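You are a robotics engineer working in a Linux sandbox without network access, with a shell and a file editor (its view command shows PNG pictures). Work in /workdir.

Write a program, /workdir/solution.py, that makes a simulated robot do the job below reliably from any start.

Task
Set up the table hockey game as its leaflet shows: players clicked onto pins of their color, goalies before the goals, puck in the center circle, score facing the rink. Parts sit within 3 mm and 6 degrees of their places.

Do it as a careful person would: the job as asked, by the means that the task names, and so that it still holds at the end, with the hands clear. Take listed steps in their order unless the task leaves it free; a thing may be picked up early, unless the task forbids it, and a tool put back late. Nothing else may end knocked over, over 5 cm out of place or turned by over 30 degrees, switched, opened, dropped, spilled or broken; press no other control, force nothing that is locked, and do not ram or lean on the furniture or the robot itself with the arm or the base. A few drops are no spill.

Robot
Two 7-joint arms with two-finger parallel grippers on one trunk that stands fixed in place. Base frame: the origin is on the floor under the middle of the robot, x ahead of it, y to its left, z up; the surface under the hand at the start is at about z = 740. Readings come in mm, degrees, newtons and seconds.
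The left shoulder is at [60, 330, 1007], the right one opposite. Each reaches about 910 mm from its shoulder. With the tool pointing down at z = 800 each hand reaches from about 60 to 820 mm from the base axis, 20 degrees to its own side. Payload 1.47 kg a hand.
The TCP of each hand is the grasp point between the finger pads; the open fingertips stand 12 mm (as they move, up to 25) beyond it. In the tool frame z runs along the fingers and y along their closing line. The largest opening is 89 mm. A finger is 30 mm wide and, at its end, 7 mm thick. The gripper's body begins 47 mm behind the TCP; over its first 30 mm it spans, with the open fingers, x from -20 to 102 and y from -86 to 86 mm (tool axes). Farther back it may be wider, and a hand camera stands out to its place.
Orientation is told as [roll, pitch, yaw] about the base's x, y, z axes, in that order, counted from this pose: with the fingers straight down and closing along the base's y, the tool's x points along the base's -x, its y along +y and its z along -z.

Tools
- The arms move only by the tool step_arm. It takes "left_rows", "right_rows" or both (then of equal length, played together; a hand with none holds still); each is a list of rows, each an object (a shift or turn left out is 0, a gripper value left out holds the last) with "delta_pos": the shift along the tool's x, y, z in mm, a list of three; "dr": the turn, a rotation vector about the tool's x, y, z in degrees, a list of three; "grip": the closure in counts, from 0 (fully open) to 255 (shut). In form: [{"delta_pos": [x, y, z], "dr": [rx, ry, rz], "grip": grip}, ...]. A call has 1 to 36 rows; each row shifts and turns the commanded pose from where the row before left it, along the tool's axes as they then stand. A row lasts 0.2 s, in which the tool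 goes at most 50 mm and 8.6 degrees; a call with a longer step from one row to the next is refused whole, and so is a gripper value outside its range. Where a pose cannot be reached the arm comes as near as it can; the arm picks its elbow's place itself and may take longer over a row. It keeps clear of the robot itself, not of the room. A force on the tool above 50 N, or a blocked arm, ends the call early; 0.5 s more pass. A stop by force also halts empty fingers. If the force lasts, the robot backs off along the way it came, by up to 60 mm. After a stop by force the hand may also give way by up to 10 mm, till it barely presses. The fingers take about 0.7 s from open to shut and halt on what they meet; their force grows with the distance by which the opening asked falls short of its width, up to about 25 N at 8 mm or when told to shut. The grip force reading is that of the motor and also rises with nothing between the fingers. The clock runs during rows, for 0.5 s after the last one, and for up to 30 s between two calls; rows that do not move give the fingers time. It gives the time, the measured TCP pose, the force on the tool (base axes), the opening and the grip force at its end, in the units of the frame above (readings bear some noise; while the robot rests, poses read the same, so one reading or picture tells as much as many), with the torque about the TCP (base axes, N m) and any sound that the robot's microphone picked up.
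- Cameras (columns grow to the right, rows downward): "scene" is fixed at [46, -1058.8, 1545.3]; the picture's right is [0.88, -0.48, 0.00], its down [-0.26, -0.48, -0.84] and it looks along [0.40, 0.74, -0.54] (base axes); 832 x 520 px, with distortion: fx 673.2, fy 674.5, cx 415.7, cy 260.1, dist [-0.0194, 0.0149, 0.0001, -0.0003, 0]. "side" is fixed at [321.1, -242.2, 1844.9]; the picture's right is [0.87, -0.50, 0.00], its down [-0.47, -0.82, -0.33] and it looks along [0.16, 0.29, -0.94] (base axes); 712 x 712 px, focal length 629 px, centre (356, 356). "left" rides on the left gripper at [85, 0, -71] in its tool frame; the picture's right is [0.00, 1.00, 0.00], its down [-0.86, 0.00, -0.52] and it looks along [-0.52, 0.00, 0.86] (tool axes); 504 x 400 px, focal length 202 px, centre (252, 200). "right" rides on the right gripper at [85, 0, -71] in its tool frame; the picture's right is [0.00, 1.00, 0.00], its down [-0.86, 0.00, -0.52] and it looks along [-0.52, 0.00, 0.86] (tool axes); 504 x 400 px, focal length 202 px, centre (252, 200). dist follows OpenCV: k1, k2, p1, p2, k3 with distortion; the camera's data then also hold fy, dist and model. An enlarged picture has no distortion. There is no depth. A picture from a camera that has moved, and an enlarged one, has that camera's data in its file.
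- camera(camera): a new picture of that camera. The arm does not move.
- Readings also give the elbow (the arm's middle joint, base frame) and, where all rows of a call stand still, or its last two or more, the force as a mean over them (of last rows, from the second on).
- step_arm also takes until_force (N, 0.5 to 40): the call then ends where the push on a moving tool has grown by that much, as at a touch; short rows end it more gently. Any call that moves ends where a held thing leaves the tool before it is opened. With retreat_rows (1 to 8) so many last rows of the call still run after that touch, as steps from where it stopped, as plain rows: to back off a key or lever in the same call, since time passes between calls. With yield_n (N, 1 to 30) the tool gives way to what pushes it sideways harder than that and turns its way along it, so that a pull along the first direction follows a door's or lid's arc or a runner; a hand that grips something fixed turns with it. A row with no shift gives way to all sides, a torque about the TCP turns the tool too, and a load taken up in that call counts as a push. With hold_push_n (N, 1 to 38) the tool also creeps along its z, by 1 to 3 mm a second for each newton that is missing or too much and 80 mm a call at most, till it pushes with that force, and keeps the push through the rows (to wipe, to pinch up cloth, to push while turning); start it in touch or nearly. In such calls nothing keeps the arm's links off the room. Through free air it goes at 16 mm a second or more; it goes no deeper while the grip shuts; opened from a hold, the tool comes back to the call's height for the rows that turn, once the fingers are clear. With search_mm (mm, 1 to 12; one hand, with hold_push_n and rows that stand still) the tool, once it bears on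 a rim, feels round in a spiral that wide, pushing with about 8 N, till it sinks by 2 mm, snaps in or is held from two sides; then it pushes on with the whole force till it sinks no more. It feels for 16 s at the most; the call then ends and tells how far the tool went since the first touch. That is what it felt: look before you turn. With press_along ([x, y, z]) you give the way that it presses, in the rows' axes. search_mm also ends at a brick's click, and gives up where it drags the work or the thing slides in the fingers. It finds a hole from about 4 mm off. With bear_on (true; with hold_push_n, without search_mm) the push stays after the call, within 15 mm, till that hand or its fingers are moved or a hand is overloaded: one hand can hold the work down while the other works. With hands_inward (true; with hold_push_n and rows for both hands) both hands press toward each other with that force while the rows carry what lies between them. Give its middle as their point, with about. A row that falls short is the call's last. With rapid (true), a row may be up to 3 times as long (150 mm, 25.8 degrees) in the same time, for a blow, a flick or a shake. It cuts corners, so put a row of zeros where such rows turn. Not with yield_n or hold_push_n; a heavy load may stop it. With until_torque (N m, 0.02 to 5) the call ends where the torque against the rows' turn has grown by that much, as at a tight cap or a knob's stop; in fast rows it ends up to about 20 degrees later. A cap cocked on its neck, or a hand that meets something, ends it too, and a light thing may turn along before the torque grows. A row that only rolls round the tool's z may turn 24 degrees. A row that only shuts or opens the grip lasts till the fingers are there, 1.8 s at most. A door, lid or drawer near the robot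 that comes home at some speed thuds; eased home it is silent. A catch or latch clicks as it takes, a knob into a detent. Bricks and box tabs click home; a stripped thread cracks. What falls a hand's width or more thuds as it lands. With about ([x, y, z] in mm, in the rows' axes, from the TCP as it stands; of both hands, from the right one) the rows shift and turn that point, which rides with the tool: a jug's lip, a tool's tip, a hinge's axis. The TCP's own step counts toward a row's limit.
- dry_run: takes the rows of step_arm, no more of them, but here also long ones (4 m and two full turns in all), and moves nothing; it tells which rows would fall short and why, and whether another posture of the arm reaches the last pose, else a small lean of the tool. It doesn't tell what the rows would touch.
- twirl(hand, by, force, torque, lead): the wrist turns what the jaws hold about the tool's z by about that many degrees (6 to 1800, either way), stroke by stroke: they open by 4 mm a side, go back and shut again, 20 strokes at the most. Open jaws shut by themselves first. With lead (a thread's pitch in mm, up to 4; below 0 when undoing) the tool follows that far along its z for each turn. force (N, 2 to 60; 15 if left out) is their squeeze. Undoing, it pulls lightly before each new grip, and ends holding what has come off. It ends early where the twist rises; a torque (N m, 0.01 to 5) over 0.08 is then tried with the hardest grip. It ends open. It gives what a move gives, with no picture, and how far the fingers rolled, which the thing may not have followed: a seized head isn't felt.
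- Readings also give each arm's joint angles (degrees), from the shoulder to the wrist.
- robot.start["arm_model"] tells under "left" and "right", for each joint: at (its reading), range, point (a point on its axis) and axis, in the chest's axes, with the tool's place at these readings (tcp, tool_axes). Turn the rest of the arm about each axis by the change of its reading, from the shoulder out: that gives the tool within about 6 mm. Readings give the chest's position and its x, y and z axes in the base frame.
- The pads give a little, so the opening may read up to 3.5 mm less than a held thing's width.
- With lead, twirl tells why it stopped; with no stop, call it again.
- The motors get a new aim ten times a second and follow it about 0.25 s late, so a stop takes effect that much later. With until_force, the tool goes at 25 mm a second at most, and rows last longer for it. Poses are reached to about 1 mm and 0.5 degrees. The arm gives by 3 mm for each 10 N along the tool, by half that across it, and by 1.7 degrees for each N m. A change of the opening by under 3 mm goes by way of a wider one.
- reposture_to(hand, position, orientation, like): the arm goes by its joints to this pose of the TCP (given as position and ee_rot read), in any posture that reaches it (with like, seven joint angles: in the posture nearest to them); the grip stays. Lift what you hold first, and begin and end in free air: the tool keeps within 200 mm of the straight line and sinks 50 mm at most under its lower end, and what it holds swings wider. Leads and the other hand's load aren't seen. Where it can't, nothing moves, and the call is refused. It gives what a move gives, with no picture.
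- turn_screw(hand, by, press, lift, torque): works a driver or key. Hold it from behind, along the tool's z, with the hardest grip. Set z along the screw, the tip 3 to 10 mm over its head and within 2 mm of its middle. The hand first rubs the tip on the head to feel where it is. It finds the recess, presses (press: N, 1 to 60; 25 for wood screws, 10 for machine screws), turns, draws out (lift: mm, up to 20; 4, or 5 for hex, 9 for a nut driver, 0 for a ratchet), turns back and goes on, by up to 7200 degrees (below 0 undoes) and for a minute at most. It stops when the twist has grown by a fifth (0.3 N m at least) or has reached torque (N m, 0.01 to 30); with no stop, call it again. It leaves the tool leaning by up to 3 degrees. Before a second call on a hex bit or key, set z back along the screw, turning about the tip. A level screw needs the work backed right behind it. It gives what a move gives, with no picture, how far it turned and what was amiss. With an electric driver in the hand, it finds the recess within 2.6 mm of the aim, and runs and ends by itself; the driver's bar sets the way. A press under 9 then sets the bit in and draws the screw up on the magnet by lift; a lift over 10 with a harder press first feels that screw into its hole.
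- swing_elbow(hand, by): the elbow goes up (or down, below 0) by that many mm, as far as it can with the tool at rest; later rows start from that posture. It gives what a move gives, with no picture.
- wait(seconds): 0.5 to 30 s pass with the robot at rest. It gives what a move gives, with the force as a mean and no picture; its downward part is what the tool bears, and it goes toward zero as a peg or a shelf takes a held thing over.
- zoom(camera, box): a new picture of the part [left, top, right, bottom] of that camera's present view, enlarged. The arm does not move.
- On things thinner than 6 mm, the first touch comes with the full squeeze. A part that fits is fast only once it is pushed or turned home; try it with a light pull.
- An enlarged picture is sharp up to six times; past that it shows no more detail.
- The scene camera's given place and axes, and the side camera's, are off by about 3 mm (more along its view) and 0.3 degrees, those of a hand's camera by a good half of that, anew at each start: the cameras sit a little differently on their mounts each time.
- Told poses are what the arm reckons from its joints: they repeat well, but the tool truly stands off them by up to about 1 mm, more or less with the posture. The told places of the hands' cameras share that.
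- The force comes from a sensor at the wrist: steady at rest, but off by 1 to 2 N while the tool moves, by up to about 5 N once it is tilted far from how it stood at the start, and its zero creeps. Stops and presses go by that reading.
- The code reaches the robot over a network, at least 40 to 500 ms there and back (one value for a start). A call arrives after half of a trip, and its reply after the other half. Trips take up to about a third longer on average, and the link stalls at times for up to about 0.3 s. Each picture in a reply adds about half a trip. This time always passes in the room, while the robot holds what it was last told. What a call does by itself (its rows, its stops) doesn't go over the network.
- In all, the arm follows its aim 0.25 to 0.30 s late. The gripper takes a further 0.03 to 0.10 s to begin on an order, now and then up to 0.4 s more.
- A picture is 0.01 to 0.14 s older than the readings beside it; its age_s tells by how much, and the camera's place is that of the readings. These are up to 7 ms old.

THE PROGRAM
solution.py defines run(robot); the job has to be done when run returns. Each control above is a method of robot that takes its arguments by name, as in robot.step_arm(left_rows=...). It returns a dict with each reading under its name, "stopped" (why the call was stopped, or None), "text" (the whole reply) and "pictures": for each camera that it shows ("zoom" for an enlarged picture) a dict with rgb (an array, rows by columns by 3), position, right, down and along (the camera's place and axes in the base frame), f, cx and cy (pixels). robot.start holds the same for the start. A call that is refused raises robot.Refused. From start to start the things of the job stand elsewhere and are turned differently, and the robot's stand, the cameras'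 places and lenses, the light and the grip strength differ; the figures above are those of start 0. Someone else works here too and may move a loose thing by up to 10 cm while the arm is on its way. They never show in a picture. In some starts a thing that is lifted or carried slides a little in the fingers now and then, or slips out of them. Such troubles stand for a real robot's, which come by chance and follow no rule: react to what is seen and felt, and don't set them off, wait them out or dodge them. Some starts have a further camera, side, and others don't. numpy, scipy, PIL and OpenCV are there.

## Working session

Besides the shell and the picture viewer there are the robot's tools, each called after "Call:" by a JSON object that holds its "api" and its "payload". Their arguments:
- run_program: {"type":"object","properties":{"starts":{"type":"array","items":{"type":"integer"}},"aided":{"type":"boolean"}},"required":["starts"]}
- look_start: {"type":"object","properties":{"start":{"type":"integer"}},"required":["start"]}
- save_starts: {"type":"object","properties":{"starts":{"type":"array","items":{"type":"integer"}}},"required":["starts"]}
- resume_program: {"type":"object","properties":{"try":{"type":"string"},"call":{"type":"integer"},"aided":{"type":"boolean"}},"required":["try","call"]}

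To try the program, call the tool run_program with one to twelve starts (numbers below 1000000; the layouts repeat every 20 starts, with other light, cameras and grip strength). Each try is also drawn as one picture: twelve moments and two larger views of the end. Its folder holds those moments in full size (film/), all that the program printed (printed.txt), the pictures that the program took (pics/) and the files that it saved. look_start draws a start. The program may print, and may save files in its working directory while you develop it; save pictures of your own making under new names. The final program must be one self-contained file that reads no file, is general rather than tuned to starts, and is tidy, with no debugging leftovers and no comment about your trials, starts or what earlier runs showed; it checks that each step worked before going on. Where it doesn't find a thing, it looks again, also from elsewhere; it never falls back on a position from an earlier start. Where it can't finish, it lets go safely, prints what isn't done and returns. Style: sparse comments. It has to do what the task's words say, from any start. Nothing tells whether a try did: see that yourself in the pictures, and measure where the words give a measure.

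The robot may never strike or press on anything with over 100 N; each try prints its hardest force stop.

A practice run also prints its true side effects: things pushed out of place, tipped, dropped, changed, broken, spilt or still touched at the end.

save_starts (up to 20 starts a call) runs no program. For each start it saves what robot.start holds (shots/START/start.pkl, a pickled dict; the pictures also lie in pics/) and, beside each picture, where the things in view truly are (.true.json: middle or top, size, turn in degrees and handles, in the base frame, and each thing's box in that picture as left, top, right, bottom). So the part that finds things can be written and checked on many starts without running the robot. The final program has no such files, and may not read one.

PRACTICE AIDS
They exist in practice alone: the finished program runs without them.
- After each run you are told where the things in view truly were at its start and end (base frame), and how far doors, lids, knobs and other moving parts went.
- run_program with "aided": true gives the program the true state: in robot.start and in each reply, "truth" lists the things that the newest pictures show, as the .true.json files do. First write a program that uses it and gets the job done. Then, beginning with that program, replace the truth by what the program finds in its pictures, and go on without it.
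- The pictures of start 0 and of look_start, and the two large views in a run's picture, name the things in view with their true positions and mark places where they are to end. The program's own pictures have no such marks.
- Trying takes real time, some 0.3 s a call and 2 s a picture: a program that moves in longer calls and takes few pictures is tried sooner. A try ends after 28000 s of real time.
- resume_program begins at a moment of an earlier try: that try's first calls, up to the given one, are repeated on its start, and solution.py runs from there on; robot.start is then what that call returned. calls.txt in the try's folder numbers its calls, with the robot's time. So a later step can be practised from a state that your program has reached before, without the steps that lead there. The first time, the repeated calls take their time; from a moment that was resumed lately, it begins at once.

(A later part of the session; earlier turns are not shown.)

```bash
cd /workdir; cat src/70_job.py
```

```text
# ---------------------------------------------------------------- the job

# x and y from the rink's centre and the tool's yaw, for the left hand; the right one's are mirrored
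CALIBRATION = [(-30, 70, 260, 90), (-40, 60, 140, 260), (-20, 40, 120, 180), (-40, 70, 140, 90)]
SURVEY = [(-90, 40, 90), (90, 100, 90), (-90, 190, 90), (120, 250, 90), (-90, 340, 90), (120, 400, 90),
          (60, 500, 90), (150, 400, 260), (-70, 400, 260)]
EMPTY = 2.5  # shut fingers that are closer than this hold nothing
ELBOWS = 23.8  # the opening at which both elbows of a figure lie flat on the pads, and so set it square
SAG = 20  # room kept under a carried part, which may slide down in the fingers
HOVER = SAG + 6
STIR = [X, Y - X, -X - Y, X - Y, X + Y, -X]

# for parts that go into a hole: a spot on its rim, the forces for touching that and for going in, the offsets to try
Hole = namedtuple('Hole', 'beside touch push tries')
HOLES = {SCREEN: Hole((0, 5, 0), 7, 2.5, [(x, y) for y, x in product((0, 1.2, -1.2), (0, -1.1, 1.1, -2.2, 2.2))]),
         POST: Hole((12, 0, 0), 3, 9, sorted(product(1.8 * np.arange(-2, 3), repeat=2), key=norm)[:13])}
# how far a part may lie off its pose in the fingers: across, along the closing line, down, and the turns about these
PLAY = {SCREEN: (2, 0.2, 0.1, 0.1, 0.1, 0.2), POST: (1, 0.3, 0.4, 0.3, 0.5, 0),
        **dict.fromkeys(FIGURES, (2, 1.5, 0.4, 2, 3, 8)), **dict.fromkeys(FALLEN, (0,) * 6)}


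class Setback(Exception):
    """Something did not go as planned; the things about a point have to be looked at anew."""

    def __init__(self, why, point):
        super().__init__(why)
        self.point = point


def calibrate(rink, views, camera):
    """Fits the rink's pose together with the camera's mount; the white ice gives the colour cast."""
    def misses(x):
        camera.mount = x[6:]
        for view in views:
            view.align()
        T = nudged(rink, x[:6])
        return np.concatenate([((v.project(apply(T, p)) - uv) * n).sum(1) for v, (p, uv, n, _) in seen])
    ice = apply(rink, grid(np.arange(-170, 171, 10), np.arange(-85, 86, 10), [FLOOR]).reshape(-1, 3))
    camera.tint = np.median(np.concatenate([sample(np.dstack(v.chroma()), v.project(ice[v.sees(ice)]))
                                            for v in views]), 0)
    x, prior = np.zeros(12), np.r_[9, 9, 0.3, 0.01, 0.01, 2, 1.5, 1.5, 4, 0.2, 0.2, 0.2]
    for reach in (7, 4, 2, 1.2, 1):
        seen = [(v, e) for v in views if (e := v.edges(RINK.model, nudged(rink, x[:6]), reach))]
        x = solve(misses, 0.2 * np.concatenate([e[3] for _, e in seen]), x, prior, 0.6 * reach)
        misses(x)
    return nudged(rink, x[:6])


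class Job:
    def __init__(self, robot):
        self.arms = [Arm(robot, side) for side in ('right', 'left')]
        self.scene = None
        self.steps = []

    # ------------------------------------------------------------ getting about

    def travel(self, arm, goal, opening=None):
        if arm is not self.arms[0]:
            self.park()
            self.arms.reverse()
        solids = hand_solids(max(opening or 0, arm.opening))
        if arm.load:
            cloud = arm.load.kind.cloud
            solids += moved(box('none', cloud.min(0) - Z * SAG, cloud.max(0)), arm.held)
        return arm.move(*Room(self.scene, arm.load).route(arm, goal, Model(solids, 50)), opening=opening)

    def park(self):
        arm = self.arms[0]
        self.travel(arm, arm.home)
        if abs(arm.joints[2]) > 15:
            arm.repose(arm.home)

    def rise(self, arm, by, speed=120, **options):
        """Goes straight up as far as the reach allows, and then inward."""
        return arm.move(arm.at_height(arm.aim, arm.aim[2, 3] + min(by, 45)), arm.at_height(arm.aim, arm.aim[2, 3] + by),
                        speed=speed, **options)

    # ------------------------------------------------------------ looking

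    def find_rink(self):
        arm, views = self.arms[0], []
        for x, y in ((450, -200), (450, 0), (350, 150), (600, -400)):
            arm.move(tool_pose((x, y, HIGH), -90))
            views.append(arm.zoom((0, 0, 504, 400)))
            for guess in seek(RINK.model, TABLE, views, (500, 0), 350, 360, 5)[:1] if len(views) > 1 else ():
                score, rink = recognise((RINK,), guess, views)
                if score > RINK.mark:
                    return rink.pose

    def overview(self, arm, x, y, yaw):
        arm.move(arm.at_height(arm.aim, HIGH), arm.at_height(tool_pose((x, y, HIGH), yaw), HIGH))
        return [arm.zoom((0, 0, 252, 200)), arm.zoom((252, 0, 504, 200))]

    def survey(self, arm, shift=0):
        x0, y0 = self.scene.rink.pose[:2, 3]
        self.travel(arm, arm.at_height(tool_pose((x0, y0, HIGH), 90 * arm.sign), HIGH), 89)
        return [view for x, y, yaw in SURVEY
                for view in self.overview(arm, x0 + x + shift, y0 + (y - shift) * arm.sign, yaw * arm.sign)]

    def begin(self):
        for arm in self.arms:
            arm.move(arm.at_height(arm.aim, 1080), tool_pose((300, 400 * arm.sign, 1080), 90 * arm.sign), opening=89)
            arm.repose(arm.home)
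        rink = self.find_rink()
        if rink is None:
            return False
        self.scene, views = Scene(rink), []
        for arm in list(self.arms):
            close = []
            for x, y, z, yaw in CALIBRATION:
                pose = tool_pose(rink[:3, 3] + (x, y * arm.sign, z), yaw * arm.sign)
                self.travel(arm, arm.at_height(pose, pose[2, 3]))
                close.append(arm.look([arm.pose[:3, 3] + 30 * arm.pose[:3, 0] - Z * (z - FLOOR)], most=1.4))
            rink = self.scene.rink.pose = calibrate(rink, close, arm.camera)
            views += self.survey(arm)
        self.scene.find(views, rink[:3, 3], 510)
        self.steps = leaflet_steps(rink)
        return True

    def look_about(self, point):
        """Brings the things about a point up to date."""
        arm = min(self.arms, key=lambda a: norm(a.shoulder - point) - 150 * (a is self.arms[0]))
        x, y = np.clip(point[0], FRONT + 100, 900), point[1]
        self.travel(arm, arm.at_height(tool_pose((x, y, HIGH), 90 * arm.sign), HIGH), 89)
        views = [view for dx, dy, yaw in ((-70, 10, 90), (70, 70, 90), (0, -40, 260))
                 for view in self.overview(arm, x + dx, y + dy * arm.sign, yaw * arm.sign)]
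        self.follow_rink(views)
        self.scene.refresh(views, point, 160)

    def follow_rink(self, views):
        """Finds out whether the rink has been pushed aside."""
        old = self.scene.rink.pose
        _, guess = match(RINK.model, [old @ upright(0, 0, 0, yaw) for yaw in (0, -3, 3)], views, 28, 4)
        near, far = (fit(RINK.model, T, views, (4, 4, 0.1, 0, 0, 2), (6, 3, 1)) for T in (old, guess))
        pose, share = far if far[1] > near[1] + 0.05 else near
        if share > 0.15 and norm(offset(pose, old)) > 4:
            self.shift_rink(pose)

    def shift_rink(self, pose):
        change = pose @ inv(self.scene.rink.pose)
        for item in [self.scene.rink, *(thing for thing in self.scene.things if thing.place), *sum(self.steps, [])]:
            item.pose = change @ item.pose

    def search(self, shift):
        self.scene.refresh([view for arm in list(self.arms) for view in self.survey(arm, shift)],
                           self.scene.rink.pose[:3, 3], 560)

    def confirm(self, move):
        """Looks at the part from close by; tells whether the plan still holds."""
        arm, thing = move.arm, move.thing
        tool = thing.pose @ move.grip.entry
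        if arm.drift() > 30:
            self.park()
        if not self.travel(arm, arm.at_height(tool, tool[2, 3] + 70), move.openings[0]):
            raise Setback(f'the arm did not get to the {thing.kind.name}', thing.middle())
        view = arm.look(thing.cloud(), 15)
        turns = (0,) if thing.kind is BOARD else None  # the score does not show from above
        score, seen = recognise((thing.kind,), thing.pose, [view], self.scene.blockers(thing), turns)
        if score < 0.65 * thing.kind.mark:
            self.scene.things.remove(thing)
            raise Setback(f'the {thing.kind.name} is not where it was', thing.middle())
        change, thing.pose = offset(seen.pose, thing.pose), seen.pose
        return norm(change[:3]) < 3 and norm(change[3:]) < 8

    def measure_load(self, arm, view):
        """The pose of the part in the hand, and the share of its outline that shows there."""
        kind, pose = arm.load.kind, view.tool @ arm.held
        pivot = tool_pose(view.tool[:3, 3], heading(view.tool[:3, 1]) - 90)
        prior = PLAY.get(kind, (2, 0.3, 0.4, 0.3, 3, 0.5 * bool(kind.turns)))
        if kind in FIGURES and abs(arm.opening - ELBOWS) < 1:
            askew = wrap(2 * (heading(view.tool[:3, 1]) - heading(pose[:3, 0]))) / 2
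            pose, prior = pose @ upright(0, 0, 0, askew), (*prior[:5], 0.1)
        others = self.scene.blockers(Thing(kind, pose), arm.load)
        return fit(kind.model, pose, [view], prior, others=others, pivot=pivot)

    def measure_rink(self, view, point, part):
        """How the rink about a point is displaced in a view; half of that is taken as its true shift."""
        old = self.scene.rink.pose
        others = [(t.kind.model, t.pose) for t in self.scene.things + [part] if t.place or t is part]
        seen, _ = fit(RINK.model, old, [view], (2, 2, 0.4, 0, 0, 0.2), (3.5, 1.5, 0.8), others, frame(point))
        self.shift_rink(nudged(old, offset(seen, old) * (0.5, 0.5, 0, 0, 0, 0.5)))
        return seen @ inv(old)

    # ------------------------------------------------------------ handling

    def take(self, move):
        arm, thing, grip = move.arm, move.thing, move.grip
        tool = thing.pose @ grip.entry
        arm.move(shifted(tool, 45 * unit(Z - tool[2, 1] * tool[:3, 1])), speed=120, opening=move.openings[0])
        if arm.move(tool, speed=25, until_force=4):
            arm.grip(0)
            if arm.opening > EMPTY and (-7.5 < arm.opening - grip.width < 5 or thing.kind in FALLEN):
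                squared = arm.opening < (grip.width + grip.span) / 2
                arm.load, arm.held, thing.place = thing, inv(grip.pose if squared else grip.entry), None
                return self.check_hold(arm, self.rise(arm, 45, 60))
            arm.grip(move.openings[0])
        self.rise(arm, 70)
        raise Setback(f'the {thing.kind.name} could not be gripped', thing.middle())

    def check_hold(self, arm, moved):
        """Passes on whether a move with a part went through, unless the part is gone."""
        if not moved:
            arm.grip(0)
        if arm.opening < EMPTY:
            thing, arm.load = arm.load, None
            self.scene.things.remove(thing)
            raise Setback(f'the {thing.kind.name} slipped out', arm.pose[:3, 3])
        return moved

    def seat(self, arm, place, tool):
        """Lowers the part till it sits; tells whether it does."""
        def push(force, aside=0):
            height = arm.press(tool[2, 3] - 16, force, aside=aside)
            return 0 if arm.clicked else height - tool[2, 3]
        arm.clicked, rim = False, place.depth
        arm.move(shifted(tool, Z * (rim + HOVER)), speed=40)
        unloaded = arm.force
        short = push(12 if rim else 3)
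        if short > rim + 2.5:
            arm.note_slide(short - rim)
            return False
        if not rim:
            return short > -8
        if short > rim - 2.5:
            short = push(12)
        if short > rim - 2.5:
            arm.play([{}] * 4, hold_push_n=15, search_mm=4, press_along=(-arm.aim[2, :3]).tolist())
            short = arm.pose[2, 3] - tool[2, 3]
        if place.kind not in FIGURES:
            return -8 < (push(18) if 2.5 < short < rim - 2.5 else short) < rim - 2.5
        if not arm.clicked and short < rim - 2.5:
            push(18, np.clip(0.2 * (arm.force - unloaded), -1.5, 1.5) * (1, 1, 0))
        if not arm.clicked and short < rim - 2.5:
            stir = [{'delta_pos': (0.8 * np.array(step) @ arm.aim[:3, :3]).tolist()} for step in STIR]
            arm.play(stir, hold_push_n=14, press_along=(-arm.aim[2, :3]).tolist())
        return arm.clicked

    def level(self, arm, place, target):
        """Presses the part on to the rim beside its hole, which tells its height and sets a screen level."""
        hole, over = HOLES[place.kind], shifted(target, Z * place.depth)
        tool = shifted(over, place.pose[:3, :3] @ hole.beside) @ inv(arm.held)
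        arm.move(shifted(tool, Z * HOVER), speed=40)
        arm.note_slide(arm.press(tool[2, 3] - 16, hole.touch, 12) - tool[2, 3])
        return arm.move(shifted(arm.aim, Z * 8), shifted(over, Z * 16) @ inv(arm.held), speed=60)

    def slot_in(self, arm, place, tool):
        """Feels for the hole with single touches, as dragging the part would turn it in the fingers."""
        hole, bottom, rim = HOLES[place.kind], tool[2, 3], tool[2, 3] + place.depth
        for spot in hole.tries:
            arm.move(shifted(tool, place.pose[:3, :2] @ spot + Z * (place.depth + 4)), speed=20, until_force=3)
            last, height = rim, arm.press(bottom - 6, hole.push, 2 * hole.push)
            while bottom + 2 < height < last - 3:
                last, height = height, arm.press(bottom - 6, 1.2 * hole.push, 5)
            if height < bottom + 2:
                return height > bottom - 5
            if height > rim + 2.5:
                break
            arm.move(shifted(arm.aim, Z * (rim + 4 - height)), speed=20)
        return False

    def put(self, move):
        """Brings the part to a place and lets go of it there; tells whether it could."""
        arm, thing, place, kind = move.arm, move.thing, move.place, move.thing.kind
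        target, turned = move.target, inv(place.pose) @ move.target
        for _ in range(4):
            if not self.check_hold(arm, self.travel(arm, shifted(target, Z * (place.depth + HOVER)) @ inv(arm.held))):
                break
            if kind in HOLES:
                self.check_hold(arm, self.level(arm, place, target))
            view = arm.look(np.r_[apply(arm.pose @ arm.held, kind.cloud), [target[:3, 3]]], 25, 2.2)
            pose, share = self.measure_load(arm, view)
            if place.final:
                if share < 0.15:
                    break
                target = place.pose @ turned
                target = self.measure_rink(view, target[:3, 3], Thing(kind, pose)) @ target
            lower = self.slot_in if kind in HOLES else self.seat
            if self.check_hold(arm, lower(arm, place, target @ inv(pose) @ view.tool)):
                arm.grip(move.openings[1])
                arm.load, thing.pose = None, place.pose @ turned
                self.rise(arm, 70)
                return True
            arm.move(shifted(arm.aim, Z * (place.depth + 10)), speed=60)
        arm.failures.append(target @ inv(arm.held))
        return False

    def verify(self, move):
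        """Looks whether the part stands where it was put."""
        arm, thing, kind = move.arm, move.thing, move.thing.kind
        if kind in FALLEN:
            self.scene.things.remove(thing)
            return self.look_about(thing.middle())
        view = arm.look(thing.cloud(), 20)
        pose, share = fit(kind.model, thing.pose, [view], (3, 3, 0.3, 0.3, 0.3, 6 * bool(kind.turns)),
                          others=self.scene.blockers(thing))
        if share < 0.25:
            raise Setback(f'the {kind.name} does not stand where it was put', thing.middle())
        if move.place.final and (arm.clicked or kind not in FIGURES):
            if thing.stands_at(inv(self.measure_rink(view, pose[:3, 3], thing)) @ pose):
                thing.place = move.place
                return
        thing.pose = pose

    def let_go(self, arm):
        """Lowers the part on to whatever is under it and leaves it there."""
        arm.press(TABLE, 3)
        arm.grip(arm.opening + 10)
        self.scene.things.remove(arm.load)
        arm.load = None
        self.rise(arm, 70)

    def carry_out(self, move):
        arm = move.arm
        self.take(move)
        for way in chain([move], Planner(self.scene, self.arms, 1, move.thing).ways_out(arm)):
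            if self.put(way):
                self.verify(way)
                if way is move:
                    return
                raise Setback(f'the {move.thing.kind.name} did not go into its place', move.target[:3, 3])
        self.let_go(arm)
        raise Setback(f'the {move.thing.kind.name} had to be left', arm.pose[:3, 3])

    # ------------------------------------------------------------ the steps

    def open_places(self, step):
        return [place for place in step if all(thing.place is not place for thing in self.scene.things)]

    def work_on(self, step):
        """Fills the places of one step of the leaflet; tells whether that worked."""
        searches = [-40, 40]
        for _ in range(10 + 3 * len(step)):
            places = self.open_places(step)
            if not places:
                return True
            things = [thing for thing in self.scene.all(*{place.kind for place in places}) if not thing.place]
            lost = searches and self.scene.lacking(*(place.kind for place in places))
            move = next_move(self.scene, self.arms, things, places) if things and not lost else NO_MOVE
            for thing in self.scene.all(*FALLEN):
                move = move if move.arm else righting_move(self.scene, self.arms, thing)
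            if move.arm:
                self.attempt(move)
            elif searches:
                self.search(searches.pop())
            else:
                break
        return False

    def attempt(self, move):
        try:
            if self.confirm(move):
                self.carry_out(move)
        except Setback as setback:
            print(f'Looking again: {setback}.')
            move.arm.failures.append(move.thing.pose @ move.grip.entry)
            self.look_about(setback.point)

    def finish(self):
        """Goes through the steps till a last look over the rink finds all in place."""
        for _ in range(3):
            if not all(map(self.work_on, self.steps)):
                return
            for end in (self.arms[0].sign, self.arms[1].sign):
                self.look_about(apply(self.scene.rink.pose, (-90 * end, 20, 0)))
            if not any(map(self.open_places, self.steps)):
                return


def run(robot):
    job = Job(robot)
    try:
        if job.begin():
            job.finish()
            job.park()
    except robot.Refused as refusal:
        print(f'A call was refused: {refusal}')
        if job.arms[0].load:
            job.let_go(job.arms[0])
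    left = [place.kind.name for step in job.steps for place in job.open_places(step)]
    if not job.steps:
        print('Not done: nothing is set up, as the rink was not located.')
    else:
        print('Not done: ' + ', '.join(left) if left else 'The game is set up.')
```

```bash
cd /workdir; cat src/10_geom.py src/20_solids.py src/25_models.py
```

```text
"""Sets up the table hockey game in the order of its leaflet.

Parts are found in the hand cameras' pictures by fitting the outlines of small solid models.
Lengths are in mm, angles in degrees, poses are 4x4 matrices in the base frame.
"""
import math
import re
from collections import namedtuple
from contextlib import suppress
from functools import cache, lru_cache, partial
from itertools import chain, islice, product

import cv2
import numpy as np
from scipy import ndimage
from scipy.optimize import linear_sum_assignment
from scipy.spatial import Delaunay, cKDTree
from scipy.spatial.transform import Rotation

TABLE = 740.0
X, Y, Z = np.eye(3)
inv = np.linalg.inv
norm = np.linalg.norm


# ---------------------------------------------------------------- geometry

def unit(v):
    return v / (norm(v, axis=-1, keepdims=True) + 1e-12)


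def wrap(angle):
    return (angle + 180) % 360 - 180


def turn(vector):
    return Rotation.from_rotvec(vector, degrees=True).as_matrix()


def turn_of(R):
    return Rotation.from_matrix(R).as_rotvec(degrees=True)


def frame(position=(0, 0, 0), R=np.eye(3)):
    T = np.eye(4)
    T[:3, :3], T[:3, 3] = R, position
    return T


def upright(x, y, z, yaw=0.0):
    return frame((x, y, z), turn(Z * yaw))


def shifted(T, shift):
    return frame(T[:3, 3] + shift, T[:3, :3])


def nudged(T, step):
    """Shifts a pose by step[:3] and turns it about its own origin by step[3:]."""
    return frame(T[:3, 3] + step[:3], turn(step[3:]) @ T[:3, :3])


def offset(A, B):
    return np.r_[A[:3, 3] - B[:3, 3], turn_of(A[:3, :3] @ B[:3, :3].T)]


def apply(T, points):
    return np.asarray(points, float) @ T[:3, :3].T + T[:3, 3]


def heading(v):
    return math.degrees(math.atan2(v[1], v[0]))


def lean(T):
    return math.degrees(math.acos(np.clip(T[2, 2], -1, 1)))


def grid(*axes):
    return np.stack(np.meshgrid(*axes, indexing='ij'), -1)


# ---------------------------------------------------------------- solid models

BALL, ROD, BOX = range(3)


def ball(paint, centre, radii):
    return [(BALL, paint, np.array(centre, float), np.diag(np.ones(3) * radii))]


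def box(paint, low, high):
    low, high = np.array(low, float), np.array(high, float)
    return [(BOX, paint, (low + high) / 2, np.diag(abs(high - low) / 2))]


def rod(paint, a, b, radii, shape=ROD):
    a, b = np.array(a, float), np.array(b, float)
    along = unit(b - a)
    u = unit(np.cross(Y if abs(along[1]) < 0.9 else Z, along))
    ru, rv = np.ones(2) * radii
    return [(shape, paint, (a + b) / 2, np.c_[u * ru, np.cross(along, u) * rv, (b - a) / 2])]


def disc(paint, x, y, low, high, radius):
    return rod(paint, (x, y, low), (x, y, high), radius)


def limb(paint, joints, radius):
    return sum([ball(paint, p, radius) for p in joints]
               + [rod(paint, a, b, radius) for a, b in zip(joints, joints[1:])], [])


def moved(solids, T):
    return [(shape, paint, apply(T, centre), T[:3, :3] @ axes) for shape, paint, centre, axes in solids]


class Model:
    """A body made of stretched unit balls, rods and boxes, each with its paint."""

    def __init__(self, solids, step=1.5):
        self.shape, self.paint, self.centre, self.axes = map(np.array, zip(*solids))
        self.to_unit = inv(self.axes)
        seeds = []
        for i, (shape, size) in enumerate(zip(self.shape, norm(self.axes, axis=1))):
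            def spread(length):
                n = int(np.clip(length / step, 2, 48))
                return (np.arange(n) + 0.5) / n * 2 - 1
            ring = np.pi * spread(2 * np.pi * size[0])
            if shape == BALL:
                seeds += [(i, 1, math.cos(a), math.sin(a), 0, 0, 0, 0) for a in ring]
            elif shape == ROD:
                for end in (-1, 1) if size[2] > 0.2 else (1,):
                    seeds += [(i, 0, math.cos(a), math.sin(a), end, -math.sin(a), math.cos(a), 0) for a in ring]
                    seeds += [(i, 2, end, 0, h, 0, 0, 1) for h in spread(2 * size[2]) if size[2] > 0.2]
            else:
                for k, a, b in product(range(3), (-1, 1), (-1, 1)):
                    seeds += [(i, 0, *np.roll((h, a, b), k), *np.roll(X, k)) for h in spread(2 * size[k])
                              if size[k] > 0.6]
        seeds = np.array(seeds)
        self.owner, self.sort = seeds[:, :2].T.astype(int)
        self.seed, self.tangent = seeds[:, 2:5], seeds[:, 5:]

    def cast(self, eye, rays):
        """Distance to the first solid along each ray, and its index (-1 for none)."""
        depth = np.full((len(self.shape), len(rays)), np.inf, np.float32)
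        origins = np.einsum('kij,kj->ki', self.to_unit, eye - self.centre)[..., None]
        with np.errstate(all='ignore'):
            for shape in set(self.shape):
                k = self.shape == shape
                o, d = origins[k], self.to_unit[k] @ rays.T
                n = (3, 2, 0)[shape]
                near, far = 0.0, np.inf
                if n:
                    a, b = (d[:, :n] ** 2).sum(1), (d[:, :n] * o[:, :n]).sum(1)
                    root = np.sqrt(b * b - a * ((o[:, :n] ** 2).sum(1) - 1))
                    near, far = (-b - root) / a, (-b + root) / a
                for j in range(n, 3):
                    mid, half = -o[:, j] / d[:, j], 1 / abs(d[:, j])
                    near, far = np.maximum(near, mid - half), np.minimum(far, mid + half)
                depth[k] = np.where((near < far) & (near > 0), near, np.inf)
        first = depth.min(0)
        return first, np.where(np.isfinite(first), depth.argmin(0), -1)

    def outline(self, eye):
        """Points where one paint ends as seen from the eye: point, outward normal, paint, paint beyond."""
        i, point, tangent = self.owner, self.seed.copy(), self.tangent.copy()
        e = np.einsum('kij,kj->ki', self.to_unit, eye - self.centre)[i]
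        k = self.sort == 1
        far = np.maximum(norm(e[k], axis=1, keepdims=True), 1.001)
        u = unit(np.cross(e[k], (0.31, 0.95, 0.04)))
        v = np.cross(unit(e[k]), u)
        c, s = point[k, :1], point[k, 1:2]
        point[k] = e[k] / far ** 2 + np.sqrt(1 - far ** -2) * (c * u + s * v)
        tangent[k] = c * v - s * u
        k = self.sort == 2
        a = np.arctan2(e[k, 1], e[k, 0]) + point[k, 0] * np.arccos(1 / np.maximum(norm(e[k, :2], axis=1), 1))
        point[k, 0], point[k, 1] = np.cos(a), np.sin(a)
        point = self.centre[i] + np.einsum('nij,nj->ni', self.axes[i], point)
        normal = unit(np.cross(np.einsum('nij,nj->ni', self.axes[i], tangent), point - eye))
        depth, hit = self.cast(eye, unit(np.r_[point - 0.25 * normal, point + 0.25 * normal] - eye))
        depth, hit = depth.reshape(2, -1), hit.reshape(2, -1)
        flip = hit[0] != i
        own, other = np.where(flip, hit[::-1], hit)
        paint = np.r_[self.paint, ['']]
        keep = (own == i) & (paint[other] != paint[i]) & \
               (np.where(flip, depth[0], depth[1]) > norm(point - eye, axis=1) - 1.5)
        normal[flip] *= -1
        return point[keep], normal[keep], paint[i[keep]]

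    def cloud(self, step):
        """Points on the surface, about a step apart."""
        clouds = []
        for shape, centre, axes in zip(self.shape, self.centre, self.axes):
            u = grid(*[np.linspace(-1, 1, 2 + int(2 * s / step)) for s in norm(axes, axis=0)]).reshape(-1, 3)
            u = u[abs(u).max(1) == 1]
            n = (3, 2, 1)[shape]
            u[:, :n] /= np.maximum(norm(u[:, :n], axis=1, keepdims=True), 1)
            clouds.append(centre + u @ axes.T)
        return np.concatenate(clouds)

    def lowest(self, pose):
        return (apply(pose, self.centre)[:, 2] - abs(pose[2, :3] @ self.axes).sum(1)).min()

    def distance(self, points):
        """How far each point is from the boxes round the solids; below 0 inside."""
        size = norm(self.axes, axis=1)[..., None]
        out = (abs(self.to_unit @ (points.T - self.centre[..., None])) - 1) * size
        return (norm(np.maximum(out, 0), axis=1) + np.minimum(out.max(1), 0)).min(0)


FLOOR, BOARDS = 16.0, 40.0
PINS = [(126, 0), (92, 58), (92, -58), (43, 0), (-34, 74), (-34, -74)]  # orange; purple is mirrored
TEAMS = {'purple': -1, 'orange': 1}
GOAL_LINE, SLOT, HOLE = 155, 201.4, (40, 116)


def rink_solids():
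    solids = []
    for team, s in TEAMS.items():
        solids += box('wood', (-210, s * 107, 0), (210, s * 125, BOARDS))
        solids += box('wood', (s * 192, -125, 0), (s * 210, 125, BOARDS))
        solids += box('blue', (s * 64 - 0.65, -107, FLOOR), (s * 64 + 0.65, 107, FLOOR + 0.05))
        solids += box('red', (-0.75, s * 25, FLOOR), (0.75, s * 107, FLOOR + 0.05))
        solids += box('red', (s * GOAL_LINE - 0.3, -95, FLOOR), (s * GOAL_LINE + 0.3, 95, FLOOR + 0.05))
        solids += box('black', (s * SLOT - 2.1, -55.2, BOARDS), (s * SLOT + 2.1, 55.2, BOARDS + 0.05))
        solids += disc('black', s * HOLE[0], HOLE[1], BOARDS, BOARDS + 0.05, 5.2)
        for x, y in PINS:
            solids += disc(team, s * x, y, FLOOR, FLOOR + 0.05, 8.9) + disc('none', s * x, y, FLOOR, FLOOR + 8, 1.5)
        for t in (-1, 1):
            solids += disc('none', s * GOAL_LINE, t * 30, FLOOR, FLOOR + 8, 1.5)
            solids += rod('none', (s * 162, t * 115, 20), (s * 200, t * 77, 20), (19.9, 8), BOX)
    return solids + box('none', (-192, -107, 0), (192, 107, FLOOR)) + disc('blue', 0, 0, FLOOR, FLOOR + 0.05, 3.8)


def figure_solids(team, goalie):
    trim = 'white' if team == 'orange' else 'green'
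    solids = (disc(team, 0, 0, 0, 11.6, 10.6) + ball(team, (0, 0, 40.7), (8.7, 6.9, 9.9))
              + ball('wood', (0, -0.8, 54.9), 6.2) + ball(team, (0, 0.1, 58.6), (7.1, 7.1, 5))
              + ball('white', (0, -6.9, 53), 2.65) + disc(trim, 0, 0, 33.5, 33.8, (8.25, 6.5))
              + limb(team, [(8.45, 0.4, 45.6), (10.5, -2, 38.2), (3.1, -7.7, 33.2)], 3)
              + limb(team, [(-8.45, 0.4, 45.6), (-10.5, -2, 38.2), (-2.9, -7.8, 39.2)], 3)
              + rod('wood', (-3.8, -8.8, 41.2), (8.2, -14.6, 3.3), (0.85, 1.15), BOX)
              + rod('wood', (8.2, -14.6, 3.3), (16.3, -15.6, 2.8), (0.5, 1.3), BOX))
    for s, ankle in ((1, (5.9, 3.3, 12.5)), (-1, (-6.1, -2.8, 13))):
        solids += ball('wood', (s * 6.1, 0.2, 62.6), (2.25, 1.5, 2.5))
        if goalie:
            solids += ball('white', (s * 12.4, -5.8, 35.6), (4.2, 3.5, 5))
            solids += box('white', (s * 1.1, -6, 12.5), (s * 9.5, 4, 31))
        else:
            solids += limb('black', [(s * 4.35, 1.6, 31.3), (s * 4.85, -1.75, 23.9)], 3.7)
            solids += limb(trim, [(s * 4.85, -1.75, 23.9), ankle], 2.55)
    return solids


def goal_solids():
    half = [(0, 30, 5), (0, 30, 31), (0, 28.65, 34.15), (0, 25.5, 35.5)]
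    solids = limb('red', half + [(x, -y, z) for x, y, z in half[::-1]], 2.7)
    solids += box('red', (-29, -31.5, 0), (-26, 31.5, 3))
    for y in (-30, 30):
        solids += disc('red', 0, y, 0, 11, 4.7) + box('red', (-29, y - 1.5, 0), (0, y + 1.5, 3))
    for y in (-30, -10, 10, 30):
        solids += rod('none', (-3, y, 35), (-16, y, 31), 0.2) + rod('none', (-16, y, 31), (-28, y, 3), 0.2)
    return solids


def board_solids():
    return box('slate', (-60, -11, 0), (60, 11, 46)) + sum(
        (rod('yellow', (x, -11, 17.6), (x, -11.1, 17.6), (8.9, 12.1)) for x in (-29, 29)), [])


def screen_solids():
    return box('blue', (-55, -3, 60), (55, 3, 66)) + box('steel', (-54, -2, 0), (54, 2, 60))


def post_solids():
    return disc('steel', 0, 0, 0, 99.7, 5) + disc('white', 0, 0, 99.7, 100, 5)


def finger_tip(opening):
    """How far the fingertips stand beyond the TCP."""
    return math.sqrt(55 ** 2 - (opening / 2 - 8.9) ** 2) - 30


def hand_solids(opening):
    y, tip = opening / 2, finger_tip(opening)
    solids = (box('none', (-22, -53, -50), (22, 53, -90)) + box('none', (-38, -53, -90), (38, 53, -150))
              + box('none', (-57, -30, -85), (0, 30, -125)) + box('none', (-52, -52, -150), (52, 52, -300))
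              + box('none', (75, -13, -72), (111, 13, -103)) + box('none', (30, -13, -95), (90, 13, -130)))
    for s in (-1, 1):
        solids += box('none', (-15.5, s * y, tip), (15.5, s * (y + 7), tip - 50))
        solids += box('none', (-11, s * y, tip - 10), (11, s * (y + 14), tip - 50))
        solids += rod('none', (0, s * (y + 12), tip - 44), (0, s * (0.7 * y + 45), tip - 77), (17, 9), BOX)
        solids += box('none', (-12, s * 40, tip - 72), (12, s * (0.7 * y + 53), tip - 95))
    return solids
```

```bash
cd /workdir; cat src/30_view.py src/40_arm.py
```

```text
# ---------------------------------------------------------------- pictures

# hue, its tolerance, and the saturation range, in the plane of log(R/G) and log(B/G)
PAINTS = {'orange': (-50, 20, 0.8, 9), 'wood': (-57, 18, 0.3, 0.95), 'purple': (50, 26, 0.33, 9),
          'red': (-3, 18, 0.5, 9), 'blue': (128, 26, 0.3, 9), 'green': (-103, 16, 0.55, 9),
          'yellow': (-88, 14, 0.45, 9)}
GREYS = {'white': 2.6, 'steel': 2.6, 'black': -2.6, 'slate': -5.2}  # the contrast of a doubled brightness
REVERSED = {'steel': 1, 'slate': 0.5}  # how much an edge counts that steps the other way
LENS = frame((85, 0, -71.35), np.c_[(0, 1, 0), (-0.8558, 0, -0.5173), (-0.5173, 0, 0.8558)])


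def ramp(value, low, high):
    return np.clip((value - low) / (high - low), 0, 1)


def sample(image, uv):
    """Bilinear values of an image at any array of pixel places."""
    flat = np.zeros((-(-uv[..., 0].size // 512) * 512 or 512, 2), np.float32)
    flat[:uv[..., 0].size] = uv.reshape(-1, 2)
    out = cv2.remap(image, flat.reshape(-1, 512, 2), None, cv2.INTER_LINEAR, borderMode=cv2.BORDER_REPLICATE)
    return out.reshape(len(flat), -1)[:uv[..., 0].size].reshape(uv.shape[:-1] + image.shape[2:])


class Camera:
    """What has been learnt about a hand camera: the error of its mount, and its colour cast."""

    def __init__(self):
        self.mount = np.zeros(6)
        self.tint = np.zeros(2)


class View:
    def __init__(self, picture, camera, tool, hand):
        self.rgb = picture['rgb']
        self.told = frame(picture['position'], np.c_[picture['right'], picture['down'], picture['along']])
        self.f, self.middle = picture['f'], np.array([picture['cx'], picture['cy']]) - 0.5
        self.camera, self.tool, self.hand = camera, tool, hand
        self.clear = None
        self.align()

    def align(self):
        self.pose = self.told @ nudged(np.eye(4), self.camera.mount)
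        self.eye = self.pose[:3, 3]

    def project(self, points):
        local = (points - self.eye) @ self.pose[:3, :3]
        return self.middle + self.f * local[..., :2] / np.maximum(local[..., 2:], 1e-3)

    def rays(self, uv):
        return unit(np.concatenate([(uv - self.middle) / self.f, np.ones_like(uv[..., :1])], -1) @ self.pose[:3, :3].T)

    def inside(self, uv, border=2):
        return ((uv > border) & (uv < np.array(self.rgb.shape[1::-1]) - 1 - border)).all(-1)

    def sees(self, points):
        """Whether points lie in the picture and clear of the hand."""
        uv = self.project(points)
        if self.clear is None:
            rays = self.rays(grid(np.arange(4, 504, 8.0), np.arange(4, 400, 8.0)).reshape(-1, 2))
            hit = self.hand.cast(apply(inv(self.tool), self.eye), rays @ self.tool[:3, :3])[1]
            self.clear = cv2.erode(np.float32(hit < 0).reshape(63, 50).T, None)
        return self.inside(uv) & (sample(self.clear, (uv - 4) / 8) > 0.5)

    def unhidden(self, points, others):
        """Whether points lie in the picture with neither the hand nor the other bodies before them."""
        keep = self.inside(self.project(points))
        for body, pose in [*others, (self.hand, self.tool)]:
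            eye, local = apply(inv(pose), self.eye), apply(inv(pose), points[keep])
            keep[keep] = body.cast(eye, unit(local - eye))[0] > norm(local - eye, axis=1) - 1
        return keep

    def chroma(self):
        r, g, b = np.log(cv2.GaussianBlur(np.float32(self.rgb), (0, 0), 0.8) + 3).transpose(2, 0, 1)
        return r - g - np.float32(self.camera.tint[0]), b - g - np.float32(self.camera.tint[1])

    @lru_cache(45)
    def map(self, paint):
        """An image that is higher by about 1 on that paint than beside it."""
        if paint in GREYS:
            grey = np.float32((np.minimum if paint == 'white' else np.maximum).reduce(cv2.split(self.rgb)))
            return np.log2(cv2.GaussianBlur(grey, (0, 0), 0.6) + 4) * GREYS[paint]
        hue, spread, low, high = PAINTS[paint]
        strength, angle = cv2.cartToPolar(*self.chroma(), angleInDegrees=True)
        found = np.exp(-0.5 * np.square(np.square(wrap(angle - hue) / spread)))
        return found * ramp(strength, 0.65 * low, 1.2 * low) * ramp(-strength, -1.2 * high, -0.85 * high)

    def contrast(self, paints, inner, outer):
        """How well each pair of pixel places shows its paint ending between them (-1 to 1)."""
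        result = np.zeros(inner.shape[:-1], np.float32)
        for paint in set(paints):
            k = paints == paint
            step = sample(self.map(paint), inner[k]) - sample(self.map(paint), outer[k])
            result[k] = np.clip(np.maximum(step, -step * REVERSED.get(paint, -1)), -1, 1)
        return result

    def outline(self, model, pose, others=()):
        """The model's visible outline: points in its own frame, pixel places, normals, pixels per mm, paints."""
        point, normal, paint = model.outline(apply(inv(pose), self.eye))
        world = apply(pose, point)
        uv = self.project(world)
        keep = paint != 'none'
        keep[keep] = self.unhidden(world[keep], others)
        across = self.project(apply(pose, point[keep] + normal[keep])) - uv[keep]
        # the picture is not square to off-axis rays, so the normal is taken from the projected tangent
        tangent = np.cross(normal[keep] @ pose[:3, :3].T, unit(world[keep] - self.eye))
        normal = unit((self.project(world[keep] + tangent) - uv[keep])[:, ::-1] * (1, -1))
        scale = (normal * across).sum(1, keepdims=True)
        return point[keep], uv[keep], normal * np.sign(scale), abs(scale[:, 0]), paint[keep]

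    def edges(self, model, pose, reach, others=()):
        """Seeks the true edge within reach mm of each outline point."""
        point, uv, normal, scale, paint = self.outline(model, pose, others)
        if not len(point):
            return None
        span = np.maximum(reach * scale, 2.0)[:, None]
        steps = np.linspace(-1, 1, 25) * span

        def at(shift):
            return uv[:, None] + (steps + shift)[..., None] * normal[:, None]
        side = np.clip(0.45 * scale, 1.2, 3.0)[:, None]
        slope = norm(np.subtract(*sample(np.float32(self.rgb), np.array([at(0.8), at(-0.8)]))), axis=-1)
        fits = np.maximum(self.contrast(paint, at(-side), at(side)), 0) * self.inside(at(0))
        merit = fits * slope * np.exp(-0.9 * (steps / span) ** 2)
        rows, best = np.arange(len(point)), merit.argmax(1)
        near = np.clip(best[:, None] + (-1, 0, 1), 0, 24)
        bump = (fits * slope)[rows[:, None], near] ** 2 + 1e-9
        found = (steps[rows[:, None], near] * bump).sum(1) / bump.sum(1)
        weight = fits[rows, best] * ramp(slope[rows, best], 1.5, 6) * (best > 0) * (best < 24)
        return point, uv + found[:, None] * normal, normal / scale[:, None], weight


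def solve(misses, weights, start, prior, tolerance):
    """Robust least squares about zero with prior deviations; misses(x) is in mm."""
    x = start.copy()
    for _ in range(3):
        r = misses(x)
        J = np.stack([(misses(x + 0.01 * e) - r) / 0.01 for e in np.eye(len(x))], 1)
        w = weights / (1 + (r / tolerance) ** 2) ** 2
        x -= np.linalg.solve(J.T @ (J * w[:, None]) + np.diag(prior ** -2.0), J.T @ (w * r) + x / prior ** 2)
    return x


def fit(model, pose, views, prior, reaches=(3, 1.5, 0.8), others=(), pivot=None):
    """Fits a pose to the edges in the views. The prior's six deviations are in the pivot's frame.

    Returns the pose and the share of the outline that was found in place.
    """
    pivot = frame(pose[:3, 3]) if pivot is None else pivot
    rest, prior = inv(pivot) @ pose, np.array(prior, float) + 1e-3
    x = np.zeros(6)

    def placed(x):
        return pivot @ nudged(np.eye(4), x) @ rest

    def misses(x):
        T = placed(x)
        return np.concatenate([((v.project(apply(T, p)) - uv) * n).sum(1) for v, (p, uv, n, _) in seen])
    for reach in reaches:
        seen = [(v, e) for v in views if (e := v.edges(model, placed(x), reach, others))]
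        if not seen:
            return pose, 0.0
        weights = np.concatenate([e[3] for _, e in seen])
        x = solve(misses, weights * 600 * len(seen) / max(len(weights), 60), x, prior, 0.6 * reach)
    return placed(x), float(np.mean(weights * (abs(misses(x)) < max(0.7, 0.6 * reaches[-1]))))


def match(model, poses, views, radius=0, step=1, others=()):
    """The best of some poses, each tried at level shifts up to radius. Returns its score and the pose."""
    ticks = np.arange(-radius, radius + 0.01, step)
    shifts = grid(ticks, ticks, [0.0]).reshape(-1, 3)
    best = -1.0, poses[0]
    for pose in poses:
        total, count = np.zeros(len(shifts)), 0
        for view in views:
            point, _, normal, scale, paint = view.outline(model, pose, others)
            if len(point):
                uv = view.project(apply(pose, point)[:, None] + shifts)
                out = (normal * np.maximum(max(0.7 * step, 1) * scale, 1.2)[:, None])[:, None]
                total += view.contrast(paint, uv - out, uv + out).sum(0)
                count += len(point)
        score = total / max(count, 0.06 * len(model.owner))
        if score.max() > best[0]:
            best = float(score.max()), shifted(pose, shifts[score.argmax()])
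    return best


def agreement(model, pose, views, others=()):
    """How well the views show the outline (up to 1), and the sum of the evidence for it."""
    sums = np.zeros((2, 2))
    for view in views:
        _, uv, normal, scale, paint = view.outline(model, pose, others)
        out = normal * np.maximum(scale, 1.2)[:, None]
        weights = np.sqrt(balance(normal)) * [paint == paint, paint == model.paint[0]]
        sums += [weights @ view.contrast(paint, uv - out, uv + out), weights.sum(1)]
    whole, main = sums[0] / np.maximum(sums[1], (6, 2))
    return min(whole, 1.5 * main), sums[0, 0] - 0.25 * sums[1, 0]


def balance(normals):
    """Weights that let the short sides of an outline count like the long ones."""
    return 1 / ((normals[:, :2] @ normals[:, :2].T > 0.8).sum(1) + 1)


def edge_plan(views, cells, paint, top, bottom):
    """For each cell of a level grid and each of twelve headings: how well the views show a wall of
    that paint facing that way, and whether they look there. From behind its top shows, else its foot."""
    def facing(x, y):
        return np.cos(headings) * np.float32(x) + np.sin(headings) * np.float32(y)
    headings = np.radians(np.arange(0, 360, 30, np.float32))[:, None, None]
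    total, weight = sums = np.zeros((2, 12) + cells.shape[:2], np.float32)
    for view in views:
        rough = view.inside(view.project(cells[::8, ::8] + Z * bottom), -40)
        if not rough.any():
            continue
        part = tuple(slice(max(8 * k.min() - 8, 0), 8 * k.max() + 8) for k in np.nonzero(rough))
        behind = facing(*(cells[part] - view.eye).transpose(2, 0, 1)[:2]) > 0
        for height, side in ((top, behind), (bottom, ~behind)):
            spots = cells[part] + Z * height
            fall = facing(*np.gradient(-2 * sample(view.map(paint), view.project(spots))))
            trust = side * np.float32(view.sees(spots) * unit(spots - view.eye)[..., 2] ** 4)
            total[:, part[0], part[1]] += trust * fall.clip(-1, 1, out=fall)
            weight[:, part[0], part[1]] += trust
    sums /= weight + 0.03
    return sums


def seek(model, height, views, centre, radius, turns, cell):
    """Sweeps a model's outline over a level square at a height; gives the poses of the peaks, best first."""
    point, normal, paint = model.outline(Z * 9000)
    shares = np.cumsum(balance(normal) * (paint != 'none'))
    probes = np.searchsorted(shares, (np.arange(72) + 0.5) / 72 * shares[-1])
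    point, normal, paint = point[probes], normal[probes], paint[probes]
    depth, hit = model.cast(Z * -9000, unit(point - 0.3 * normal + Z * 9000))
    foot = np.where((hit >= 0) & (model.paint[hit] == paint), depth - 9000, point[:, 2])
    rise = max(4 * cell, np.ptp(point[:, 2]) / 12)
    walls = list(zip(paint, *(height + np.round(z / rise) * rise for z in (point[:, 2], foot))))
    size = norm(point[:, :2], axis=1).max()
    pad, half = int(size / cell) + 2, int(radius / cell)
    ticks = np.arange(-half - pad, half + pad + 1) * cell
    cells = grid(centre[0] + ticks, centre[1] + ticks, [0.0])[:, :, 0]
    yaws = np.linspace(0, turns, 1 + int(math.radians(turns) * size / cell / 2), endpoint=False)
    span = 2 * half + 1
    sums = np.zeros((len(yaws), 2, span, span), np.float32)
    for wall in sorted(set(walls)):
        plan = edge_plan(views, cells, *wall)
        for total, yaw in zip(sums, yaws):
            for k in (k for k in range(len(walls)) if walls[k] == wall):
                i, j = np.round(turn(Z * yaw) @ point[k] / cell)[:2].astype(int) + pad
                total += plan[:, round((heading(normal[k]) + yaw) / 30) % 12, i:i + span, j:j + span]
    for total, weight in sums:
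        total /= 0.8 * weight + 0.2 * len(walls)
    best = sums[:, 0].max(0)
    peaks = np.argwhere((best == ndimage.maximum_filter(best, int(24 / cell) | 1)) & (best > 0.05))
    return [upright(*cells[i + pad, j + pad, :2], height, yaws[sums[:, 0, i, j].argmax()])
            for i, j in sorted(peaks, key=lambda p: -best[tuple(p)])]
# ---------------------------------------------------------------- arms

DOWN = np.diag([-1.0, 1.0, -1.0])
SIDES = {'left': 1, 'right': -1}


def tool_pose(position, yaw, pitch=0.0):
    return frame(position, turn(Z * yaw) @ turn(Y * pitch) @ DOWN)


def swing_and_twist(T):
    axis = np.cross(Z, -T[:3, 2])
    swing = unit(axis) * math.degrees(math.atan2(norm(axis), -T[2, 2]))
    return swing, heading((turn(-swing) @ T[:3, :3] @ DOWN)[:, 0])


def cross(a, b):
    return np.array([a[1] * b[2] - a[2] * b[1], a[2] * b[0] - a[0] * b[2], a[0] * b[1] - a[1] * b[0]])


class Arm:
    def __init__(self, robot, side):
        self.robot, self.side, self.sign = robot, side, SIDES[side]
        self.shoulder = np.array([60, 330 * self.sign, 1007.0])
        self.camera = Camera()
        self.read(robot.start)
        self.aim, self.clicked, self.failures = self.pose, False, []
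        self.load = self.held = None  # the part in the hand, and its pose in the tool's frame
        self.home = tool_pose((210, 590 * self.sign, 1080), -120 * self.sign)

    def read(self, reply):
        def value(name):
            return reply[f'{self.side}_{name}']
        turned = Rotation.from_euler('xyz', value('ee_rot'), degrees=True).as_matrix()
        self.pose = frame(value('position'), turned @ DOWN)
        self.joints, self.opening = np.array(value('joint angles')), value('grip_width')
        self.force = np.array(value('contact_force'))
        return reply

    def posture(self, T):
        """The joint angles with the elbow straight up, and the wrist's distance from the shoulder."""
        upper, fore = 297.67, 351.16
        z = T[:3, 2]
        flange = T[:3, 3] - self.shoulder - 246.8 * z
        out = flange * (1, 1, 0)
        out = unit(out - z * (out @ z))
        for _ in range(6):
            wrist = flange - 76 * out
            span, azimuth = math.hypot(*wrist), math.atan2(wrist[1], wrist[0])
            bend = math.acos(max(-1, min(1, (span ** 2 - upper ** 2 - fore ** 2) / (2 * upper * fore))))
            j2 = (math.atan2(math.hypot(*wrist[:2]), wrist[2]) - 0.1773
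                  - math.atan2(fore * math.sin(bend), upper + fore * math.cos(bend)))
            j4 = bend + 0.3998
            level = np.array([math.cos(azimuth), math.sin(azimuth), 0])
            forearm, across = level * math.sin(j2 + j4) + Z * math.cos(j2 + j4), cross(Z, level)
            hinge = unit(cross(forearm, z))
            hinge *= math.copysign(1, hinge @ across)
            out = unit(out + cross(z, hinge))
        j5 = math.atan2(cross(across, hinge) @ forearm, across @ hinge)
        j6 = math.atan2(cross(forearm, z) @ hinge, forearm @ z)
        j7 = math.atan2(cross(out, T[:3, 0]) @ z, out @ T[:3, 0])
        s = -self.sign
        return np.degrees([s * azimuth, j2, 0, j4, s * j5, j6, s * j7]), span

    def slack(self, T):
        """How far inside the arm's reach a pose lies; below 0 it is outside."""
        joints, span = self.posture(T)
        other = norm((apply(T, [(0, 0, 0), (0, 0, -250)]) - self.shoulder * (1, -1, 1))[:, :2], axis=1).min()
        return min(642 - span, span - 140, other - 270,
                   3 * min(65 - abs(joints[4]), joints[5] - 10, 165 - abs(joints[6])))

    def at_height(self, T, z):
        """The pose at another height, drawn toward the shoulder as far as the reach demands."""
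        T = shifted(T, Z * (z - T[2, 3]))
        while self.posture(T)[1] > 640 and norm((self.shoulder - T[:3, 3])[:2]) > 100:
            T = shifted(T, 4 * unit((self.shoulder - T[:3, 3]) * (1, 1, 0)))
        return T

    def bearing(self, T):
        return heading(T[:3, 3] - self.shoulder)

    def between(self, A, B, shares):
        """Poses on the straight way from A to B, turning the way round that the last joint allows."""
        (swing_a, twist_a), (swing_b, twist_b) = swing_and_twist(A), swing_and_twist(B)
        roll = self.bearing(B) - self.bearing(A) + self.sign * (self.posture(B)[0][6] - self.posture(A)[0][6])
        roll += wrap(twist_b - twist_a - roll)
        return [frame(A[:3, 3] + s * (B - A)[:3, 3], turn(swing_a + s * (swing_b - swing_a))
                      @ turn(Z * (twist_a + s * roll)) @ DOWN) for s in shares]

    def rows(self, poses, speed):
        rows, last = [], self.aim
        for pose in poses:
            probe = [last] + self.between(last, pose, np.arange(1, 9) / 8)
            need = 8 * max(max(norm(d[:3]) / speed, norm(d[3:]) / 42) for d in map(offset, probe, probe[1:]))
            count = math.ceil(need * 5 * 1.3 + 0.01)
            t = np.arange(1, count + 1) / count
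            for T in self.between(last, pose, 0.4 * t + 0.6 * t * t * (3 - 2 * t)):
                step = inv(last) @ T
                rows.append({'delta_pos': step[:3, 3].tolist(), 'dr': turn_of(step[:3, :3]).tolist()})
                last = T
        return rows

    def play(self, rows, **options):
        reply = self.read(self.robot.step_arm(**{f'{self.side}_rows': rows}, **options))
        for sound in re.findall(r'snap|click|pop', ' '.join(re.findall(r'heard:.*', reply['text']))):
            self.clicked = sound != 'pop'
        if reply['stopped'] or 'hold_push_n' in options or 'commanded pose' in reply['text']:
            self.aim = self.pose
        return not reply['stopped']

    def move(self, *poses, speed=240, opening=None, **options):
        """Goes through the poses; tells whether the last was reached."""
        for way in (poses, poses[-1:]):
            rows = self.rows(way, speed)
            if opening is not None:
                rows[0]['grip'] = self.counts(opening)
            if not all(self.play(rows[i:i + 36], **options) for i in range(0, len(rows), 36)):
                return False
            miss = offset(self.pose, way[-1]) * ('until_force' not in options)
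            self.aim = nudged(way[-1], miss * (0.5 if norm(miss) < 2 else 1))
            if norm(miss) < 3:
                return True
        return False

    def press(self, lowest, force, speed=18, aside=0):
        """Goes down, at most to that height, till the push has grown by the force; gives the height reached."""
        if self.move(shifted(self.aim, aside + Z * (lowest - self.aim[2, 3])), speed=speed, until_force=force):
            self.move(shifted(self.aim, Z * (self.pose - self.aim)[2, 3]), speed=40)
        return self.pose[2, 3]

    def note_slide(self, by):
        """The part has been felt to hang that much lower in the fingers."""
        self.held = inv(self.pose) @ shifted(self.pose @ self.held, -Z * by)

    @staticmethod
    def counts(opening):
        return int(np.interp(opening, [0, 8, 18.9, 36.7, 54.1, 72.1, 88.7], [255, 230, 200, 150, 100, 50, 0]))

    def grip(self, opening):
        self.play([{'grip': self.counts(opening)}])

    def drift(self):
        """How far the wrist's joints have wandered from where the plans expect them."""
        return abs(self.joints - self.posture(self.pose)[0])[[4, 6]].max()

    def repose(self, T):
        angles = Rotation.from_matrix(T[:3, :3] @ DOWN).as_euler('xyz', degrees=True)
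        with suppress(self.robot.Refused):
            self.read(self.robot.reposture_to(hand=self.side, position=T[:3, 3].tolist(), orientation=angles.tolist(),
                                              like=self.posture(T)[0].tolist()))
        self.aim = self.pose

    def zoom(self, corners):
        picture = self.robot.zoom(camera=self.side, box=[round(c) for c in corners])['pictures']['zoom']
        return View(picture, self.camera, self.pose, Model(hand_solids(self.opening), 50))

    def look(self, points, margin=0, most=3):
        """A picture enlarged about some points in the room, with a margin in mm."""
        size, local = np.array([504, 400]), apply(inv(self.pose @ LENS), points)
        depth = np.maximum(local[:, 2:], 20)
        low = size / 2 + 201.5 * np.min((local[:, :2] - margin) / depth, 0)
        high = size / 2 + 201.5 * np.max((local[:, :2] + margin) / depth, 0)
        half = size / 2 * np.clip(max((high - low) / size), 1 / most, 1)
        middle = np.clip((low + high) / 2, half, size - half)
        return self.zoom([*(middle - half), *(middle + half)])
```

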